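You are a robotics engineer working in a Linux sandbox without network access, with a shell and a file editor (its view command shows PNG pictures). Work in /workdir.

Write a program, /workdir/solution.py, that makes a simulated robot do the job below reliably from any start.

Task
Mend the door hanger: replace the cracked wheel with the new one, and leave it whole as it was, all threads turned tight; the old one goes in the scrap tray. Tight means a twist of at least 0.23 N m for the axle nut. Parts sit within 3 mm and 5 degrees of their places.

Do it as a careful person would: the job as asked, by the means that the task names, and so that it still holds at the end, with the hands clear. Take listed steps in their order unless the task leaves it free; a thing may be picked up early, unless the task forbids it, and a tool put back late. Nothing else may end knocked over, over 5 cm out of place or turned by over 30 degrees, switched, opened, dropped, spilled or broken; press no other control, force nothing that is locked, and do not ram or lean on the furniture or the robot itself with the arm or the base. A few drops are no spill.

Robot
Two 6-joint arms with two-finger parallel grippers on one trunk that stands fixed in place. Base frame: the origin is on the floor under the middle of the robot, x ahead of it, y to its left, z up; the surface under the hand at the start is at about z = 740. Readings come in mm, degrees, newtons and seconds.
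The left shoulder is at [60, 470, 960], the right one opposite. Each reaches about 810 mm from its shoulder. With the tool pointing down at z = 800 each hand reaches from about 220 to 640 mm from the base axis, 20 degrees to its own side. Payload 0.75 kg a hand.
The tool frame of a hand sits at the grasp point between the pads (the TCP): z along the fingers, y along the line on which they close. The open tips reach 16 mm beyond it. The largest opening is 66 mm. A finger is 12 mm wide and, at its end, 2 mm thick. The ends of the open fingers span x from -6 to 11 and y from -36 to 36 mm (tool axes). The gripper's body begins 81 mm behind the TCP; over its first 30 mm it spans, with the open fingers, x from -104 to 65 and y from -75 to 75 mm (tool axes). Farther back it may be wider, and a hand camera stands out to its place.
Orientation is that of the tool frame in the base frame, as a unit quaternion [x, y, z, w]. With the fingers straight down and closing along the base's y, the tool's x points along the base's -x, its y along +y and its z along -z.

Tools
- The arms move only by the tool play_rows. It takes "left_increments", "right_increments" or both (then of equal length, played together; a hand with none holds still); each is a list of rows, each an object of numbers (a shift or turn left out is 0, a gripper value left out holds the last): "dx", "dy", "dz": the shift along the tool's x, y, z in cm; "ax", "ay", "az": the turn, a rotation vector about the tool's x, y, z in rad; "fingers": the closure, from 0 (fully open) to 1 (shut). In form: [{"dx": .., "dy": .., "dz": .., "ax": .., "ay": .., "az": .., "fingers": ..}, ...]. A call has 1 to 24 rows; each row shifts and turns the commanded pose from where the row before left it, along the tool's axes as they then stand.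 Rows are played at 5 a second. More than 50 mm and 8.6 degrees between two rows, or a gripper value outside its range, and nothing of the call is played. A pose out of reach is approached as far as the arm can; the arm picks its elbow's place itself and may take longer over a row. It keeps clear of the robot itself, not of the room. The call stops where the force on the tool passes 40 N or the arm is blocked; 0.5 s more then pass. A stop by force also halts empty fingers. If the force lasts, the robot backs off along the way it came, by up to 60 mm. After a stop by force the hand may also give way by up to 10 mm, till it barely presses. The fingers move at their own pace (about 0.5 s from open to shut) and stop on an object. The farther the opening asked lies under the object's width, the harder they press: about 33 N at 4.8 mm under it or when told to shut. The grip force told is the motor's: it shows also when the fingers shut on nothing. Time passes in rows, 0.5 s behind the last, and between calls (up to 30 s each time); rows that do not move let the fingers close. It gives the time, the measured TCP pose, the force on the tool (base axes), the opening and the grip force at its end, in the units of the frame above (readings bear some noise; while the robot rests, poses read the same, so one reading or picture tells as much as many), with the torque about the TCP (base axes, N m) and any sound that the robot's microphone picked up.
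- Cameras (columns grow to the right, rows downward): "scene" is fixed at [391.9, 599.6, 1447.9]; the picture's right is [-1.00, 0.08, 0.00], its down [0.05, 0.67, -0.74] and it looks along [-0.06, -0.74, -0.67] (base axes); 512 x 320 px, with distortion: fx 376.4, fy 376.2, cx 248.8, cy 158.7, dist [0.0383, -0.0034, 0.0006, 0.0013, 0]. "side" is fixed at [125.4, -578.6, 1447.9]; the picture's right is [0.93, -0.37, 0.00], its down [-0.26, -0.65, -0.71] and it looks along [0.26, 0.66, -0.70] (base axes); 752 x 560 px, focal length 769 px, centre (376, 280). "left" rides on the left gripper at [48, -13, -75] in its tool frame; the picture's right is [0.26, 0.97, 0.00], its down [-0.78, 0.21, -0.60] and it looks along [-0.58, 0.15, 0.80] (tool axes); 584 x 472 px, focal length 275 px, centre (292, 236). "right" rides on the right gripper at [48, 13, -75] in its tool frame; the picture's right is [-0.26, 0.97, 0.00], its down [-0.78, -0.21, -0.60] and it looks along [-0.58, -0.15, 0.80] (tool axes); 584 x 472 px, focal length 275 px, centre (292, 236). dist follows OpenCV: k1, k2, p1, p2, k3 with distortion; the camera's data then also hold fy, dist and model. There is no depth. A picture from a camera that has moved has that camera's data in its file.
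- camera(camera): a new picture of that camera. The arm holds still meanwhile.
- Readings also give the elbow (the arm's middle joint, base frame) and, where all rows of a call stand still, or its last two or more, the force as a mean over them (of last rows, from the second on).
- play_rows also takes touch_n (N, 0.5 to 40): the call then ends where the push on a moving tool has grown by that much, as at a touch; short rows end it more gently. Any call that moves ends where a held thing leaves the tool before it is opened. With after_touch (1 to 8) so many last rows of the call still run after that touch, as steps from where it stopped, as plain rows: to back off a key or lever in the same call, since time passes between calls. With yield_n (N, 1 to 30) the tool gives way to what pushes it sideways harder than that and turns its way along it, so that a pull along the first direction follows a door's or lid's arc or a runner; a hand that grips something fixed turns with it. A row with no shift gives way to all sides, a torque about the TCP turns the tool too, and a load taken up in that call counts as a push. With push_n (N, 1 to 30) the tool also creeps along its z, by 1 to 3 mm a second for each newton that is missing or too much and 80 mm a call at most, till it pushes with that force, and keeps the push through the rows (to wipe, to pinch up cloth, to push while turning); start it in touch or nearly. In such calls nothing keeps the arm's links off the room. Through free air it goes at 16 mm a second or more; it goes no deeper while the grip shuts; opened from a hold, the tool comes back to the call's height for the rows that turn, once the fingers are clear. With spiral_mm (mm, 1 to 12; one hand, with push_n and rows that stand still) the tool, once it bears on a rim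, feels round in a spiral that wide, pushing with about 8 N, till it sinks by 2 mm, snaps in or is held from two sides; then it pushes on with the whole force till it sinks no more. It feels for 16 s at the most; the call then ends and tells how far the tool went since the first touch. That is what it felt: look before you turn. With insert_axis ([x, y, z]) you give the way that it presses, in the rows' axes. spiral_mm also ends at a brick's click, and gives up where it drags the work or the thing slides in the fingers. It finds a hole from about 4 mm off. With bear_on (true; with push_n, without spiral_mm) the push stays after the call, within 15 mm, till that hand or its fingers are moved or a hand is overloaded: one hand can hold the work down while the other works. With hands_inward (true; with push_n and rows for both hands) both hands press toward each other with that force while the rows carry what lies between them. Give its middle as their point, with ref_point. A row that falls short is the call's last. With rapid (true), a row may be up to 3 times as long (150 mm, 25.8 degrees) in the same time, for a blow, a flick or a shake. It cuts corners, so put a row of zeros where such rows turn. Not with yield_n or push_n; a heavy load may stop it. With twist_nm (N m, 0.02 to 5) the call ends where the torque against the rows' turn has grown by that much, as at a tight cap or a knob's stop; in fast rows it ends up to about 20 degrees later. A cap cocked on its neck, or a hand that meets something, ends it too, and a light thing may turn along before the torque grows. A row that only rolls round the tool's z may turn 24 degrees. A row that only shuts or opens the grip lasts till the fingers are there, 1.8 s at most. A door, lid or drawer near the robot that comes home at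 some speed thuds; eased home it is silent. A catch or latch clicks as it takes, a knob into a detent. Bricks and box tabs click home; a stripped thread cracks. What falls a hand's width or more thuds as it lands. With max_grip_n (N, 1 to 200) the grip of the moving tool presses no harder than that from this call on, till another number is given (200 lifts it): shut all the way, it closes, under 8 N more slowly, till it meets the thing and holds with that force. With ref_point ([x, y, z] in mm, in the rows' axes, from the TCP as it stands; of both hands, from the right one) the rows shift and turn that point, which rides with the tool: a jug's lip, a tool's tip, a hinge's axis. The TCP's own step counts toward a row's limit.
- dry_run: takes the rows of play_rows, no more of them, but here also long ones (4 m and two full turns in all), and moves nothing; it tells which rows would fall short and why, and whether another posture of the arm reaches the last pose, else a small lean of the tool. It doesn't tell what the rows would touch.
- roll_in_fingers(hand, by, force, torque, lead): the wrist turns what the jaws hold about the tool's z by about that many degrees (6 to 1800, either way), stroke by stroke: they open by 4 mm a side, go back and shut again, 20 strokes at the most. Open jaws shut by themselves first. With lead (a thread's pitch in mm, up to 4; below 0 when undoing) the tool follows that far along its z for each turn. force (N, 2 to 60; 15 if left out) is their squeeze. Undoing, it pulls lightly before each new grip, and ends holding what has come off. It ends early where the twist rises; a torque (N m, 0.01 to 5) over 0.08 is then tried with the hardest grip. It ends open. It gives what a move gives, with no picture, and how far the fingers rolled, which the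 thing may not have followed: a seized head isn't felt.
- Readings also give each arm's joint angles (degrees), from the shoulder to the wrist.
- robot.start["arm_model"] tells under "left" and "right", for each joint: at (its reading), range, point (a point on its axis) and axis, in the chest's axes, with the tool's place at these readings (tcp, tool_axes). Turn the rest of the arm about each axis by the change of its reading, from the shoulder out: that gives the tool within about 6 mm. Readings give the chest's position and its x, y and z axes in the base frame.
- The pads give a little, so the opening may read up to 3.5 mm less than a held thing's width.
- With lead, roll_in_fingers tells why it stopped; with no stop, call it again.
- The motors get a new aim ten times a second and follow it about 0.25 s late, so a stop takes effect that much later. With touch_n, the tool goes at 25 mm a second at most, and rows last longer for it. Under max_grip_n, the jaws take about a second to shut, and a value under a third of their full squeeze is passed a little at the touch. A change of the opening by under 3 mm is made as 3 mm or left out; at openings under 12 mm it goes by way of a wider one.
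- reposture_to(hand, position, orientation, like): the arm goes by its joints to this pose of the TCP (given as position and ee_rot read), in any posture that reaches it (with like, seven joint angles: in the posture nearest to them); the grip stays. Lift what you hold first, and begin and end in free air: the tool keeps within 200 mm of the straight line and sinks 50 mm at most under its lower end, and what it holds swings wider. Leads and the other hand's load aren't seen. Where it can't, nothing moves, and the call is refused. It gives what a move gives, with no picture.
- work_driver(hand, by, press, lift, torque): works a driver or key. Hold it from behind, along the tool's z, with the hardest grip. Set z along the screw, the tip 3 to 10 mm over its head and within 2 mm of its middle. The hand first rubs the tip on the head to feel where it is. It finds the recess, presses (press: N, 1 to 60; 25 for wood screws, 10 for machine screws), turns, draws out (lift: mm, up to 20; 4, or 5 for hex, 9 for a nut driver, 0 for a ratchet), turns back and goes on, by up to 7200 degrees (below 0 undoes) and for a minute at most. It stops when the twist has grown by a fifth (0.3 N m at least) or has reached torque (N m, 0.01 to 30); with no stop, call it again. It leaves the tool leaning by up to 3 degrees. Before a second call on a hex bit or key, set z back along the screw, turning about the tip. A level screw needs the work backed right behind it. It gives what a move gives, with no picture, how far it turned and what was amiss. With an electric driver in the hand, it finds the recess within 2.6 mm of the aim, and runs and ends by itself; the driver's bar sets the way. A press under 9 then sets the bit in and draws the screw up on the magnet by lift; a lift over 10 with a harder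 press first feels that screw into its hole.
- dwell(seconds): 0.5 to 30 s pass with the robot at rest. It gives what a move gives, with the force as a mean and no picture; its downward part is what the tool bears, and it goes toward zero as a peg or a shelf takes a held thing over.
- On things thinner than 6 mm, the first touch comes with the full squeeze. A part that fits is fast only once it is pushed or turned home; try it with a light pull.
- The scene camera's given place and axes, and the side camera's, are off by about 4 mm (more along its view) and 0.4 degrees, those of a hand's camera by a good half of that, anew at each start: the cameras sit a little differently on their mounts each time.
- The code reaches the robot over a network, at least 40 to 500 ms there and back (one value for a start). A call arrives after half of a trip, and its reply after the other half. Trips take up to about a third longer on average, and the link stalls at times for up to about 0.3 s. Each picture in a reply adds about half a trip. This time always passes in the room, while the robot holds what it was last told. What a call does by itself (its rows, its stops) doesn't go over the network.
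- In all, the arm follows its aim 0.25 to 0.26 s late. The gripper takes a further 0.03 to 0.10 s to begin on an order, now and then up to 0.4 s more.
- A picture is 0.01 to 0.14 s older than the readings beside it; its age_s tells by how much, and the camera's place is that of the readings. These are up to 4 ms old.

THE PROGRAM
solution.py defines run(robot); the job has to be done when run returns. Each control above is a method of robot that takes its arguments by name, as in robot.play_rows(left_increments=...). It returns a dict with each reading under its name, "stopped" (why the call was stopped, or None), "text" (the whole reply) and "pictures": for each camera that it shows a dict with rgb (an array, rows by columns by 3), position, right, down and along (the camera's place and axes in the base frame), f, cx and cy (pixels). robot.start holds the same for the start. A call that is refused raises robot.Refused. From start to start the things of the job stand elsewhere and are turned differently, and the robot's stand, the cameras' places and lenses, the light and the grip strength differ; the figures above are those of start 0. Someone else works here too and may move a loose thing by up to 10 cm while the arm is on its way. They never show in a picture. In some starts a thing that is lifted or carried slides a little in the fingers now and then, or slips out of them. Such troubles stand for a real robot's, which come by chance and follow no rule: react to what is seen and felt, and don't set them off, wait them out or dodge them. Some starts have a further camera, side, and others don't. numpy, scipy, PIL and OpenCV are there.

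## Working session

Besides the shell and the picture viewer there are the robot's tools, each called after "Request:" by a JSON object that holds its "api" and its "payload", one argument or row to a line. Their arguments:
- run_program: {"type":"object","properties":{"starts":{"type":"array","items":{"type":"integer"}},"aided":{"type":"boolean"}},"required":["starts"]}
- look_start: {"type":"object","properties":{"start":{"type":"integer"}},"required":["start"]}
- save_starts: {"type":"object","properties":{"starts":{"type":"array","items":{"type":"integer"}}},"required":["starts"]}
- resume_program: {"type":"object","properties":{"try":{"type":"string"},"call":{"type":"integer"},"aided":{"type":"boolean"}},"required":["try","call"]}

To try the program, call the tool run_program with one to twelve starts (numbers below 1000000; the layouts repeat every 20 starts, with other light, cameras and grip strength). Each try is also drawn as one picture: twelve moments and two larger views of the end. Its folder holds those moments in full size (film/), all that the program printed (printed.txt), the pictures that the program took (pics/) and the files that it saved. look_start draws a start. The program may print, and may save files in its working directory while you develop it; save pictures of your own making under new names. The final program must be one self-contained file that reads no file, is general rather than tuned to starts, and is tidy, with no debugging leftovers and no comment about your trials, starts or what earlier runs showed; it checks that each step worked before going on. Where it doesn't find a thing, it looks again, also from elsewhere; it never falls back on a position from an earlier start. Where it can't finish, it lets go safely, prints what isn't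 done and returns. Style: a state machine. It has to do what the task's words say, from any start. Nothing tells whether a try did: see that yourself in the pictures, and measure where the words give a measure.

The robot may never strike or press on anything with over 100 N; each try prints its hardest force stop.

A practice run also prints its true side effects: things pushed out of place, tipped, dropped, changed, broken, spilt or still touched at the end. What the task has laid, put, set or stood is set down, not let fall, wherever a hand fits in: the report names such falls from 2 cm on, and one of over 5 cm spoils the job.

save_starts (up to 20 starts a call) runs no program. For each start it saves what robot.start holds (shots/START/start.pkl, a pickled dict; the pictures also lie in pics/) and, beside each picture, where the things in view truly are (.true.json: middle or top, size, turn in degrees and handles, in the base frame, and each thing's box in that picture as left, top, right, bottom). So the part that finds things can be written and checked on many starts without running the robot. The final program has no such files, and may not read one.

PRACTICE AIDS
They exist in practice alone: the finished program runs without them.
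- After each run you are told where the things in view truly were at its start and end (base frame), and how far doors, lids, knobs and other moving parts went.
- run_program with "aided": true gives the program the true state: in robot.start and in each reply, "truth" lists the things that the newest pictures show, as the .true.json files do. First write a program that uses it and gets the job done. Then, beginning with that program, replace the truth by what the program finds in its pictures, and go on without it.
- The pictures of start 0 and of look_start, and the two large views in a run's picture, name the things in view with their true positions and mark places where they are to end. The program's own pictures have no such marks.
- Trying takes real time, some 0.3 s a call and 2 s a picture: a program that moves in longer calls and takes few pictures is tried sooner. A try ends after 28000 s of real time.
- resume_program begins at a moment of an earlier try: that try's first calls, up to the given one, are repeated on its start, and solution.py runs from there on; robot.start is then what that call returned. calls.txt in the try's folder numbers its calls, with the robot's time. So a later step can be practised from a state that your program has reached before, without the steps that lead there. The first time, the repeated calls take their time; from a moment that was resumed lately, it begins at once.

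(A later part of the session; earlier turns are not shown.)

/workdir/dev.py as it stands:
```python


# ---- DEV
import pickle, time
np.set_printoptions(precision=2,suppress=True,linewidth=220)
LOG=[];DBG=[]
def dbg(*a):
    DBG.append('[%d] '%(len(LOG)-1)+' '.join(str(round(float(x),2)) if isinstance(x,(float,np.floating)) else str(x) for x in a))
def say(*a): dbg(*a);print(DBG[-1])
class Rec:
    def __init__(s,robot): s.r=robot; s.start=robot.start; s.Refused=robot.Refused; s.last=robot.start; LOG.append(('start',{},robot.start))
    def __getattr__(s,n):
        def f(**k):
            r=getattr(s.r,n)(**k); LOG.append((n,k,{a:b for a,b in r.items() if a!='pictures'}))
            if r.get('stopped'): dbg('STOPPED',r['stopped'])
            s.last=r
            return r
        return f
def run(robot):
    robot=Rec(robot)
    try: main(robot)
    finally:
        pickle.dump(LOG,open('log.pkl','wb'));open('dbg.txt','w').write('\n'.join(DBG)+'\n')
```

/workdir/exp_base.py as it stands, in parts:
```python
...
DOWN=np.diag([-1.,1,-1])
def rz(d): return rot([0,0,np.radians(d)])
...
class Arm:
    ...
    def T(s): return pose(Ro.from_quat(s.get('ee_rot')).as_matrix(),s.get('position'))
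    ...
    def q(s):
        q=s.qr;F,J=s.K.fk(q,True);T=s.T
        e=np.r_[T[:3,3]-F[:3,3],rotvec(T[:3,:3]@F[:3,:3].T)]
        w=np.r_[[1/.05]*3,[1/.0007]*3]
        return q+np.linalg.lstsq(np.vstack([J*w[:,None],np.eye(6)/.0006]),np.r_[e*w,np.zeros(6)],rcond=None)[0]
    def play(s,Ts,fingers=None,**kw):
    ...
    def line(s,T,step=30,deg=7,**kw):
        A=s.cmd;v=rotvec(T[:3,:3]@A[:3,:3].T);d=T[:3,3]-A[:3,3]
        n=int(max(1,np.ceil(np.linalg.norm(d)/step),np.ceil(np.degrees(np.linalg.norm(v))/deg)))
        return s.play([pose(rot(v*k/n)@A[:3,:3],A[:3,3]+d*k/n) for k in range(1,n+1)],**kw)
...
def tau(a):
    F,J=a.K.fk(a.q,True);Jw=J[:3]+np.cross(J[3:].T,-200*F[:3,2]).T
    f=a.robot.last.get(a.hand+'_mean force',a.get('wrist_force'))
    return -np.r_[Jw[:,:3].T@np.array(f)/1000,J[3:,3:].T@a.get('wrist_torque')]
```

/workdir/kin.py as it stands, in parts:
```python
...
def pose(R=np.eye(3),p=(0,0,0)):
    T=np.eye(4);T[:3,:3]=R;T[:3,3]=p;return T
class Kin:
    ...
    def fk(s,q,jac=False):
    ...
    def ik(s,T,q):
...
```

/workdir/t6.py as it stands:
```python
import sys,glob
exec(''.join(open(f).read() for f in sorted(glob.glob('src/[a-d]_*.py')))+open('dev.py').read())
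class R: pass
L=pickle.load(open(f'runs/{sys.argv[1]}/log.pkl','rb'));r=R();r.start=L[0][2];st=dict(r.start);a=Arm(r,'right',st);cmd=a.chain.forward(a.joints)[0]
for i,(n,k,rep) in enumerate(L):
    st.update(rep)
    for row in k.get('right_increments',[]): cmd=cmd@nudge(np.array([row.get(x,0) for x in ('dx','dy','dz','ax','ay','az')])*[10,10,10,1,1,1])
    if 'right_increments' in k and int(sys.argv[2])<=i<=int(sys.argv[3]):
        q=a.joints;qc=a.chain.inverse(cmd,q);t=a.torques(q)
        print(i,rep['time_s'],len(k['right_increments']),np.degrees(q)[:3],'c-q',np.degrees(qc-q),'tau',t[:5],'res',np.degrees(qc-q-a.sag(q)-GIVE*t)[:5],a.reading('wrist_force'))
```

```bash
cd /workdir && python3 t6.py 012_start0 50 100 | cut -c1-200 | awk '{print}' | sed 's/  */ /g' | head -48; grep settle runs/012_start0/dbg.txt | sed 's/  */ /g' | cut -c1-55 | head -40
```

```text
50 89.5 9 [33.89 33.83 82.38] c-q [ 0.01 0.6 0.38 -0.18 -0.39 -0.48] tau [ 0.44 4.54 3.4 -0.14 -0.45] res [-0.21 -1.4 -0.54 0. -0.01] [ 4.6 2. 10.2]
51 90.8 2 [33.92 34.02 82.4 ] c-q [-0.02 0.41 0.36 -0.39 -0.41 0. ] tau [ 0.16 1.53 0.16 0.09 -0.05] res [-0.09 -0.09 0.32 -0.51 -0.36] [-3. -2.4 2.5]
52 93.4 9 [33.88 34.12 82.61] c-q [-0.02 0.3 0.18 -0.59 -0.21 0.63] tau [ 0.25 1.76 -0.69 0.09 0.07] res [-0.14 -0.32 0.36 -0.71 -0.27] [-7.4 -5.6 2.1]
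53 94.7 3 [33.92 33.72 82.41] c-q [-0.06 -1.96 -0.06 -0.56 -0.19 0.22] tau [ 0.36 -3.17 -1.72 -0.07 0.32] res [-0.23 -0.11 0.41 -0.47 -0.47] [ 0.6 -0.5 -6.5]
54 96.1 2 [33.92 33.71 82.32] c-q [-0.06 -1.95 0.03 -0.56 -0.19 0.22] tau [ 0.2 -2.1 -1.15 0.01 0.24] res [-0.16 -0.64 0.34 -0.57 -0.4 ] [ 0.3 -0.3 -4.3]
55 98.6 9 [34.02 33.64 82.29] c-q [-0.12 -1.87 0.03 -0.57 -0.25 -0.21] tau [-0.3 -1. 1.74 -0.1 -0.33] res [ 0.03 -1.1 -0.44 -0.43 0.02] [10.3 7.7 0.2]
56 100.0 3 [34.11 33.6 81.89] c-q [-0.14 -3.16 -0.67 -0.49 0.36 -0. ] tau [-0.48 -7.71 -4.04 -0.03 0.3 ] res [ 0.09 0.96 0.42 -0.45 0.1 ] [ 0.6 1.6 -15.6]
58 101.7 3 [34.04 33.53 82.11] c-q [-0.13 -1.37 0.35 -0.36 -0.25 0.38] tau [-0.13 -2.18 -0.04 -0.03 -0.32] res [-0.07 -0.02 0.36 -0.32 0.02] [ 5.3 3.9 -3.3]
59 102.8 2 [34.01 33.51 82.38] c-q [-0.09 -1.35 0.08 -0.36 0.17 0.17] tau [-0.43 -1.47 0.93 -0.07 -0.24] res [ 0.11 -0.35 -0.17 -0.26 0.38] [ 7.6 6.2 -1.3]
60 105.3 9 [33.98 33.5 82.39] c-q [-0.11 -1.35 0.1 -0.34 -0.06 0.5 ] tau [ 0.12 -2.15 -0.56 0.01 0.17] res [-0.16 -0.01 0.25 -0.36 -0.21] [ 3.1 1.8 -3.8]
61 106.7 3 [33.75 33.73 82.32] c-q [-0.14 0.47 -0.01 -0.3 -0.31 0.15] tau [ 0.43 2.35 -0.07 0.1 -0.36] res [-0.35 -0.45 0.01 -0.43 -0. ] [-5.9 -5. 3.5]
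62 108.0 3 [33.74 33.73 82.19] c-q [-0.18 0.12 0.11 -0.36 -0.1 0.12] tau [-0.18 1.09 -1.58 0.06 0.28] res [-0.09 -0.16 0.54 -0.44 -0.34] [-10.4 -6.5 0.1]
63 109.4 2 [33.73 33.79 82.08] c-q [-0.17 0.06 0.23 -0.48 -0.1 0.12] tau [-0.17 1. -1.33 -0.08 0.22] res [-0.09 -0.18 0.59 -0.37 -0.29] [-9. -5.6 0.2]
64 111.9 9 [33.59 33.83 81.9 ] c-q [ 0.01 0.03 0.38 -0.47 -0.29 -0.1 ] tau [0.1 2.65 0.92 0.1 0.1 ] res [-0.03 -1.03 0.13 -0.59 -0.37] [-2.5 -1.9 4.9]
65 113.3 3 [33.75 33.79 81.79] c-q [-0.12 -2.67 -0.42 -0.33 -0.06 -0.19] tau [-0.35 -6.54 -3.7 -0.04 0.38] res [ 0.05 0.86 0.58 -0.27 -0.38] [ -0.7 0.4 -13.5]
67 115.0 3 [33.62 33.62 82.26] c-q [-0.15 -0.75 0.14 -0.18 -0.39 -0.15] tau [ 0.33 -0.41 1.02 0.09 -0.1 ] res [-0.31 -0.29 -0.14 -0.31 -0.3 ] [6.2 3.3 0.4]
68 116.3 2 [33.61 33.6 82.3 ] c-q [-0.13 -0.73 0.1 -0.39 -0.23 -0.05] tau [ 0.38 -0.79 0.9 0.07 -0.26] res [-0.32 -0.07 -0.15 -0.47 -0.01] [ 6.7 3.5 -0.3]
69 118.9 9 [33.48 33.55 82.32] c-q [-0.04 -0.71 0.11 -0.38 -0.13 0.37] tau [-0.13 -0.21 0.62 0.06 -0.24] res [ 0.02 -0.34 -0.06 -0.45 0.08] [3.3 2.5 0.3]
70 120.2 3 [33.48 33.56 82.32] c-q [-0.05 -0.71 0.1 -0.07 0.4 0.04] tau [ 0.34 -0.97 0.88 0.05 0.17] res [-0.21 0.03 -0.13 -0.13 0.26] [ 7. 3.8 -0.6]
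71 121.6 2 [33.49 33.53 82.39] c-q [-0.06 -0.68 0.04 -0.06 0.43 0.02] tau [ 0.37 -1.15 0.54 0.07 -0.07] res [-0.23 0.15 -0.11 -0.15 0.48] [ 5.9 3. -1.2]
72 124.1 9 [33.47 33.53 82.31] c-q [ 0. -0.67 0.09 -0.41 0.32 -0.1 ] tau [ 0.18 -0.93 1.3 -0.03 -0.18] res [-0.08 0.06 -0.26 -0.36 0.47] [ 8.7 5.3 -0.1]
73 125.5 3 [33.61 33.51 81.72] c-q [-0.14 -1.98 -0.42 -0.5 0.12 0.19] tau [-0.5 -6.53 -4.01 0.08 0.45] res [ 0.1 1.55 0.66 -0.61 -0.26] [ -2.3 -0.3 -13.8]
75 127.2 3 [33.53 33.45 82.3 ] c-q [-0.21 -0.63 0.4 -0.6 -0.56 0.34] tau [-0.45 -1.79 -0.31 -0.11 -0.35] res [ 0.01 0.53 0.48 -0.46 -0.26] [ 2.7 2.9 -3. ]
76 128.5 2 [33.53 33.45 82.31] c-q [-0.21 -0.63 0.39 -0.51 -0.58 0.33] tau [-0.02 -0.44 0.36 -0. -0.22] res [-0.2 -0.15 0.29 -0.5 -0.39] [ 2.8 1.9 -0.3]
77 131.1 9 [33.35 33.45 82.33] c-q [-0.07 -0.65 0.4 -0.51 -0.31 0.16] tau [ 0.21 -0.64 1.46 -0.05 -0.32] res [-0.17 -0.07 0.01 -0.44 -0.04] [8.7 5.2 0.5]
78 132.4 3 [33.32 33.42 82.4 ] c-q [-0.06 -0.63 0.18 -0.32 -0.06 -0.17] tau [ 0.85 -0.72 -0.61 0.04 0.34] res [-0.47 -0. 0.34 -0.38 -0.35] [ 0. -2.1 -1.7]
79 133.8 3 [33.73 33.47 82.31] c-q [ 0.08 0.61 -0.12 -0.63 -0.19 0.44] tau [-0.18 1.83 0.25 -0.03 -0.36] res [ 0.16 -0.05 -0.19 -0.59 0.12] [-3.8 -2.1 3. ]
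80 135.1 3 [33.78 33.5 82.3 ] c-q [ 0.04 0.22 -0.1 -0.48 0.17 0.36] tau [ 0.34 0.9 -1.05 0.1 0.29] res [-0.12 0.04 0.18 -0.6 -0.08] [-6.8 -5.4 0.3]
81 136.4 2 [33.79 33.52 82.21] c-q [ 0.03 0.2 -0.01 -0.48 0.07 0.36] tau [ 0.11 0.96 -1.43 0.02 0.31] res [-0.02 -0.01 0.37 -0.51 -0.2 ] [-9. -6.3 0. ]
82 139.0 9 [33.79 33.65 81.82] c-q [ 0.06 0.09 0.34 -0.1 -0.42 -0.55] tau [ 0.32 2.62 1.57 -0.13 -0.41] res [-0.09 -0.95 -0.08 0.07 -0.07] [ 0.9 -0.2 5.5]
83 140.3 3 [33.81 33.63 81.1 ] c-q [-0. -2.6 -0.07 -0.23 -0.12 0.01] tau [ 1.03 -5.85 -3.85 0.02 0.15] res [-0.49 0.59 0.97 -0.26 -0.25] [ -1.6 -3.6 -12.6]
85 142.0 3 [33.82 33.62 81.88] c-q [-0.17 -1.2 0.69 -0.49 -0.46 -0.01] tau [ 0.14 -1.4 0.58 -0.09 -0.37] res [-0.24 -0.24 0.53 -0.37 -0.15] [ 6.5 4. -1.5]
86 143.4 2 [33.83 33.6 81.88] c-q [-0.18 -1.18 0.7 -0.37 -0.58 0.01] tau [-0.1 -1.34 -1.47 -0.06 0.33] res [-0.13 -0.25 1.09 -0.3 -0.86] [-3.5 -2.1 -3.5]
87 145.9 9 [33.82 33.56 82.2 ] c-q [-0.21 -1.16 0.4 -0.47 -0.18 0.33] tau [ 0.16 -1.33 0.79 0.11 -0.15] res [-0.29 -0.23 0.19 -0.61 -0.04] [ 7.3 4.5 -1.2]
88 147.3 3 [33.73 33.55 82.22] c-q [-0.12 -1.15 0.38 -0.46 -0.19 -0.32] tau [-0.04 -1.56 1.14 -0.06 -0.32] res [-0.1 -0.11 0.08 -0.38 0.08] [ 9.3 6.3 -1.2]
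89 148.6 2 [33.74 33.52 82.29] c-q [-0.13 -1.13 0.31 -0.44 -0.19 -0.21] tau [ 0.34 -0.62 -0.06 -0.06 0.24] res [-0.29 -0.55 0.33 -0.36 -0.4 ] [ 1.7 0.3 -1. ]
90 151.2 9 [33.9 33.43 82.29] c-q [-0.25 -1.02 0.29 -0.63 -0.27 -0.14] tau [-0.97 -0.52 0.68 -0.07 0.05] res [ 0.22 -0.49 0.11 -0.54 -0.31] [ 3.4 4.7 -0.1]
91 152.5 3 [33.96 33.43 82.08] c-q [-0.25 -2.59 -0.37 -0.64 0.04 0.05] tau [-0.83 -6.86 -3.7 -0.02 0.41] res [ 0.15 1.11 0.63 -0.61 -0.3 ] [ -0.4 1.8 -14. ]
93 154.2 3 [33.95 33.36 82.31] c-q [-0.29 -1.48 0.44 -0.61 -0.66 0.28] tau [-0.5 -3.54 -1.29 -0.18 -0.2 ] res [-0.04 0.55 0.79 -0.38 -0.49] [ 2.6 3. -6.6]
94 155.5 2 [33.95 33.32 82.41] c-q [-0.29 -1.43 0.34 -0.22 -0.28 -0.03] tau [ 0.03 -1.9 1.33 -0.08 -0.32] res [-0.3 -0.22 -0.02 -0.11 -0. ] [11.1 7.4 -1.5]
95 158.1 9 [33.73 33.25 82.51] c-q [-0.1 -1.39 0.27 -0.39 -0.16 0.39] tau [-0.14 -1.46 0.49 0.09 -0.18] res [-0.03 -0.39 0.14 -0.52 -0.01] [ 5.9 4.3 -1.7]
96 159.4 3 [33.73 33.25 82.51] c-q [-0.1 -1.38 0.27 -0.12 0.27 0.04] tau [ 0.48 -1.97 0.94 0.1 0.05] res [-0.33 -0.14 0.01 -0.25 0.22] [10. 5.5 -2. ]
97 160.8 2 [33.72 33.2 82.58] c-q [-0.09 -1.33 0.19 -0.2 0.27 0.05] tau [-0.52 -1.58 1.25 0.08 -0.18] res [ 0.16 -0.28 -0.14 -0.3 0.42] [ 9.3 7.5 -1.1]
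98 163.3 9 [33.74 33.11 82.48] c-q [-0.08 -1.23 0.27 -0.52 -0.11 0.13] tau [-0.03 0.52 -0.37 0.02 0.36] res [-0.06 -1.23 0.37 -0.55 -0.41] [-3.1 -2. 0.4]
99 164.7 3 [33.79 31.71 82.29] c-q [-0.1 -1.93 -0.14 -0.24 0.08 0.04] tau [ 0.5 -2.92 -0.25 -0.06 -0.23] res [-0.34 -0.21 -0.08 -0.16 0.27] [ 7.1 3.5 -4.4]
[10] settle [ 1.28 -0.86 1.11 0.33 -0.71 -0.11] [-0.12 
[11] settle [-0.83 0.6 1.28 0.59 -0.3 0.27] [-0.03 -0.5
[12] settle [-0.06 -0.63 1.05 0.27 -0.48 0.24] [-0.04 -
[12] settle [-0.06 -0.63 -8.45 0.27 -0.48 0.24] [-0.04 
[13] settle [-0.01 1.98 2.64 0.21 0.11 0.25] [ 0.1 -0.0
[14] settle [-0.86 -1.24 -2.28 -0.09 -0.12 -0.27] [-0.0
[15] settle [-0.9 -0.1 -0.57 0.1 0.24 0.13] [-0.04 -0. 
[19] settle [ 1.2 0.4 -0.53 -0.05 -0. -0.01] [-0.02 0.2
[20] settle [ 0.2 -0.38 -0.82 -0.25 0.35 0.05] [-0.04 0
[24] settle [-0.42 -0.41 -1.17 -0.15 0.66 -0.07] [-0.11
[28] settle [-1.49 -0.06 -1.42 -0.28 0.86 0.05] [-0.01 
[29] settle [-0.42 -1.33 -1.76 -0.37 0.03 -0.05] [ 0.02
[30] settle [0.28 1.39 1.5 0.12 0.07 0.16] [ 0.06 0.04 
[31] settle [-1.45 -0.1 -2.18 0.17 0.03 0.11] [ 0.02 -0
[32] settle [ 1.46 -1.14 0.74 -0.03 -0.21 -0.21] [-0.15
[33] settle [ 0.71 -0.2 2.44 0.07 0.29 -0.29] [-0.15 -0
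[34] settle [ 0.53 -0.24 -0.73 0.26 -0.02 0.24] [-0.14 
[38] settle [-1.39 -0.69 -3.5 0.02 0.05 0.15] [ 0. 0.05
[39] settle [ 0.82 0.91 2.12 -0.01 0.13 0.16] [ 0.01 0.
[40] settle [ 0.16 0.29 1.65 -0.01 0.13 -0.15] [-0. -0.
[41] settle [ 0.48 -1.34 -1.26 -0.23 -0.34 0.06] [-0.01
[42] settle [ 0.03 0.46 1.48 0. 0.07 -0.12] [ 0.03 -0.0
[43] settle [ 0.78 0.24 0.08 0.18 -0.21 0.33] [-0.04 -0
[47] settle [-1.27 0.1 -2.78 0.1 0.13 -0.17] [ 0.03 0.0
[48] settle [-0.21 -0.06 0.3 -0.07 -0.12 0.1 ] [ 0.06 -
[52] settle [ 1.46 -0.24 4.05 -0.09 -0.44 0.14] [ 0.01 
[53] settle [ 0.21 0.76 -0.26 0.27 0.01 0.24] [-0.03 0.
[60] settle [-0.2 0.29 -1.47 0.21 0.27 0.23] [-0.09 0.2
[61] settle [-1.01 0.53 0.21 -0.11 0.08 0.24] [ 0.14 -0
[62] settle [ 0.31 0.11 -0.44 -0.21 -0.38 -0.21] [ 0.15
[69] settle [-0.93 0.83 -0.58 -0.63 -0.24 -0.21] [ 0.41
[70] settle [-0.66 0.55 -0.49 -0.69 -0.31 0.24] [ 0.41 
[77] settle [-1.18 1.09 -0.69 -0.84 -0.29 0.62] [ 0.54 
[78] settle [ 0.92 0.91 -0.57 -0.98 -0.88 0.25] [ 0.57 
[79] settle [-1.55 0.1 -0.59 -0.34 0.3 -0.22] [ 0.16 0.
[80] settle [ 0.64 -0.05 -0.33 -0.27 -0.29 0.07] [ 0.11
[87] settle [ 0.79 0.68 0.42 0.07 -0.35 0.5 ] [ 0.07 -0
[88] settle [-0.66 0.61 0.46 -0.15 -0.05 0.32] [ 0.16 -
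[95] settle [-0.86 0.98 0.05 -0.21 0.28 -0.15] [ 0.16 0
[96] settle [-0.58 0.7 0.02 -0.3 0.2 0.11] [ 0.16 0.19 
```

```bash
cd /workdir && cat > e6.py <<'E'
def main(robot):
    a=Arm(robot,'right')
    def mid():
        t=tau(a)+[0,.6,0,0,0,0];qc=a.K.ik(a.cmd,a.q)-np.radians(t*[0,.5,.28,1.2,.85,0]);a.play([a.K.fk(qc)]*4)
    for R in (592,565):
        az=np.radians(25);T=pose(DOWN,[60+R*np.cos(az),-470+R*np.sin(az),843]);a.line(T);a.play([T]*3);mid();T=a.cmd;p0=a.T;Rw=rz(-25)
        def show(k): print(R,k,Rw@(a.T-p0)[:3,3],np.degrees(a.q[1:3]),tau(a)[1:3],robot.last['time_s'])
        for i in range(8):
            s=(-1)**i;a.play([a.cmd@pose(rz(-s*20*k)) for k in (1,2,3,4,5,6,6)]);show('rows')
        for i in range(8):
            G=T@pose(rz(-120*((i+1)%2)));r=robot.reposture_to(hand='right',position=G[:3,3].tolist(),orientation=Ro.from_matrix(G[:3,:3]).as_quat().tolist());show('repo')
        print([l for l in r['text'].split('\n') if not l.startswith(('left_','right_','chest'))])
        a.cmd=T
        for i in range(2): a.play([T]*3);show('zero')
E
cat kin.py exp_base.py e6.py > solution.py
```

```text
(no output)
```

Request:
{"api": "run_program", "payload": {
  "starts": [6],
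  "aided": true
}}

```text
start 6: the program ran to its end; ended at 82 s after 42 calls; force stops 0; side effects: none; picture: runs/013_start6/film.png
truly, at the start (base frame, mm): new wheel middle [322.0, -224.0, 751.0], turned 172.0 degrees; cheek plate middle [470.0, -77.0, 818.0], turned -90.0 degrees; axle nut middle [470.0, -45.0, 826.0], turned -90.0 degrees; axle nut middle [470.0, -109.0, 826.0], turned -90.0 degrees; cracked wheel middle [470.0, -45.0, 794.0], turned -90.0 degrees; scrap top [369.0, 194.0, 744.0], turned -99.0 degrees; combination spanner middle [356.0, -43.0, 757.0], turned -60.0 degrees; spanner rest middle [356.0, -43.0, 747.0], turned -60.0 degrees; hanger strap middle [470.0, 7.0, 801.0], turned -90.0 degrees; nylon liner middle [348.0, -370.0, 748.0], turned -115.0 degrees; bolt guide middle [480.0, -360.0, 751.0], turned -84.0 degrees; scrap tray middle [369.0, 194.0, 754.0], turned -99.0 degrees; bolt guide middle [490.0, -425.0, 751.0], turned -94.0 degrees; nylon liner middle [360.0, -445.0, 748.0], turned -75.0 degrees; leaflet middle [727.0, -36.0, 873.0], turned -97.0 degrees; thumb nut middle [267.0, 342.0, 749.0], turned 0.0 degrees
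truly, at the end (base frame, mm): new wheel middle [322.0, -224.0, 751.0], turned 172.0 degrees; cheek plate middle [470.0, -77.0, 818.0], turned -90.0 degrees; axle nut middle [470.0, -45.0, 826.0], turned -90.0 degrees; axle nut middle [470.0, -109.0, 826.0], turned -90.0 degrees; cracked wheel middle [470.0, -45.0, 794.0], turned -90.0 degrees; scrap top [369.0, 194.0, 744.0], turned -99.0 degrees; bolt guide middle [480.0, -360.0, 751.0], turned -84.0 degrees; bolt guide middle [490.0, -425.0, 751.0], turned -94.0 degrees; hanger strap middle [470.0, 7.0, 801.0], turned -90.0 degrees; leaflet middle [727.0, -36.0, 873.0], turned -97.0 degrees; nylon liner middle [348.0, -370.0, 748.0], turned -115.0 degrees; combination spanner middle [356.0, -43.0, 757.0], turned -60.0 degrees; spanner rest middle [356.0, -43.0, 747.0], turned -60.0 degrees; nylon liner middle [360.0, -445.0, 748.0], turned -75.0 degrees; scrap tray middle [369.0, 194.0, 754.0], turned -99.0 degrees; thumb nut middle [267.0, 342.0, 749.0], turned 0.0 degrees
592 rows [-0.45  0.21 -3.1 ] [61.8  28.62] [-1.38  0.06] 7.0
592 rows [-2.19 -0.19 -5.3 ] [61.45 29.72] [-2.05  0.25] 9.1
592 rows [-1.49  0.59 -2.8 ] [61.79 28.57] [-0.21 -0.06] 11.0
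592 rows [-1.94  0.57 -4.6 ] [61.48 29.53] [-1.31  0.21] 13.1
592 rows [-1.66  0.22 -4.8 ] [61.61 29.3 ] [-0.78 -0.42] 15.0
592 rows [-1.59  0.85 -4.7 ] [61.8  28.91] [-0.77 -1.04] 17.2
592 rows [-1.58  0.63 -4.9 ] [61.31 29.91] [-1.6   0.42] 19.1
592 rows [-1.49  0.36 -2.6 ] [61.65 28.81] [-1.13 -1.11] 21.1
592 repo [-2.21 -0.96 -3.9 ] [61.54 29.28] [ 1.52 -0.07] 23.4
592 repo [-3.29 -0.67 -6.6 ] [61.32 30.22] [ 0.35 -0.03] 25.7
592 repo [-3.26 -0.36 -6.7 ] [61.38 30.12] [0.6  0.09] 28.0
592 repo [-3.25 -0.58 -6.9 ] [61.36 30.2 ] [0.47 0.06] 30.2
592 repo [-3.35 -0.32 -7.  ] [61.36 30.22] [1.03 0.4 ] 32.5
592 repo [-3.07 -0.44 -7.  ] [61.45 30.04] [ 0.41 -0.32] 34.8
592 repo [-3.38 -0.63 -7.6 ] [61.41 30.23] [ 0.14 -0.37] 37.1
592 repo [-3.24 -0.8  -7.6 ] [61.45 30.15] [ 0.83 -0.05] 39.4
['time_s: 39.4']
592 zero [-3.15 -0.85 -7.5 ] [61.45 30.14] [ 0.4  -0.29] 40.5
592 zero [-3.11 -0.76 -7.5 ] [61.47 30.1 ] [ 0.39 -0.23] 41.7
565 rows [0.3  0.41 0.5 ] [53.77 50.87] [ 0.49 -0.7 ] 47.1
565 rows [0.4  0.15 0.9 ] [53.74 50.85] [0.27 0.82] 49.1
565 rows [ 0.45 -0.21  1.5 ] [53.79 50.65] [ 0.02 -0.99] 51.1
565 rows [ 1.75 -0.04  2.  ] [53.73 50.64] [0.7  0.53] 53.0
565 rows [ 1.84 -0.08  1.5 ] [53.75 50.7 ] [-0.48 -0.31] 55.2
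565 rows [0.98 0.21 2.6 ] [53.74 50.52] [ 0.01 -0.85] 57.1
565 rows [2.14 0.33 2.7 ] [53.79 50.39] [-0.35  0.98] 59.1
565 rows [1.82 0.36 2.1 ] [53.8  50.49] [ 0.24 -0.63] 61.0
565 repo [1.87 0.23 2.3 ] [53.84 50.38] [ 0.18 -0.76] 63.3
565 repo [2.05 0.15 2.5 ] [53.82 50.38] [-0.14 -0.96] 65.6
565 repo [2.1  0.01 2.9 ] [53.81 50.31] [-0.05 -0.76] 67.8
565 repo [2.28 0.15 3.1 ] [53.8 50.3] [-0.2  -1.07] 70.1
565 repo [2.45 0.29 3.3 ] [53.83 50.18] [ 0.09 -0.83] 72.4
565 repo [2.41 0.2  3.4 ] [53.81 50.22] [ 0.02 -0.53] 74.7
565 repo [2.27 0.6  3.3 ] [53.83 50.2 ] [ 0.12 -0.87] 77.0
565 repo [2.28 0.15 3.2 ] [53.81 50.25] [ 0.29 -0.68] 79.2
['time_s: 79.2']
565 zero [2.41 0.2  3.3 ] [53.81 50.23] [-0.17 -0.88] 80.4
565 zero [2.41 0.2  3.4 ] [53.8  50.23] [ 0.15 -0.61] 81.5
```

```bash
cd /workdir && head -14 runs/013_start6/printed.txt
```

```text
592 rows [-0.45  0.21 -3.1 ] [61.8  28.62] [-1.38  0.06] 7.0
592 rows [-2.19 -0.19 -5.3 ] [61.45 29.72] [-2.05  0.25] 9.1
592 rows [-1.49  0.59 -2.8 ] [61.79 28.57] [-0.21 -0.06] 11.0
592 rows [-1.94  0.57 -4.6 ] [61.48 29.53] [-1.31  0.21] 13.1
592 rows [-1.66  0.22 -4.8 ] [61.61 29.3 ] [-0.78 -0.42] 15.0
592 rows [-1.59  0.85 -4.7 ] [61.8  28.91] [-0.77 -1.04] 17.2
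592 rows [-1.58  0.63 -4.9 ] [61.31 29.91] [-1.6   0.42] 19.1
592 rows [-1.49  0.36 -2.6 ] [61.65 28.81] [-1.13 -1.11] 21.1
592 repo [-2.21 -0.96 -3.9 ] [61.54 29.28] [ 1.52 -0.07] 23.4
592 repo [-3.29 -0.67 -6.6 ] [61.32 30.22] [ 0.35 -0.03] 25.7
592 repo [-3.26 -0.36 -6.7 ] [61.38 30.12] [0.6  0.09] 28.0
592 repo [-3.25 -0.58 -6.9 ] [61.36 30.2 ] [0.47 0.06] 30.2
592 repo [-3.35 -0.32 -7.  ] [61.36 30.22] [1.03 0.4 ] 32.5
592 repo [-3.07 -0.44 -7.  ] [61.45 30.04] [ 0.41 -0.32] 34.8
```

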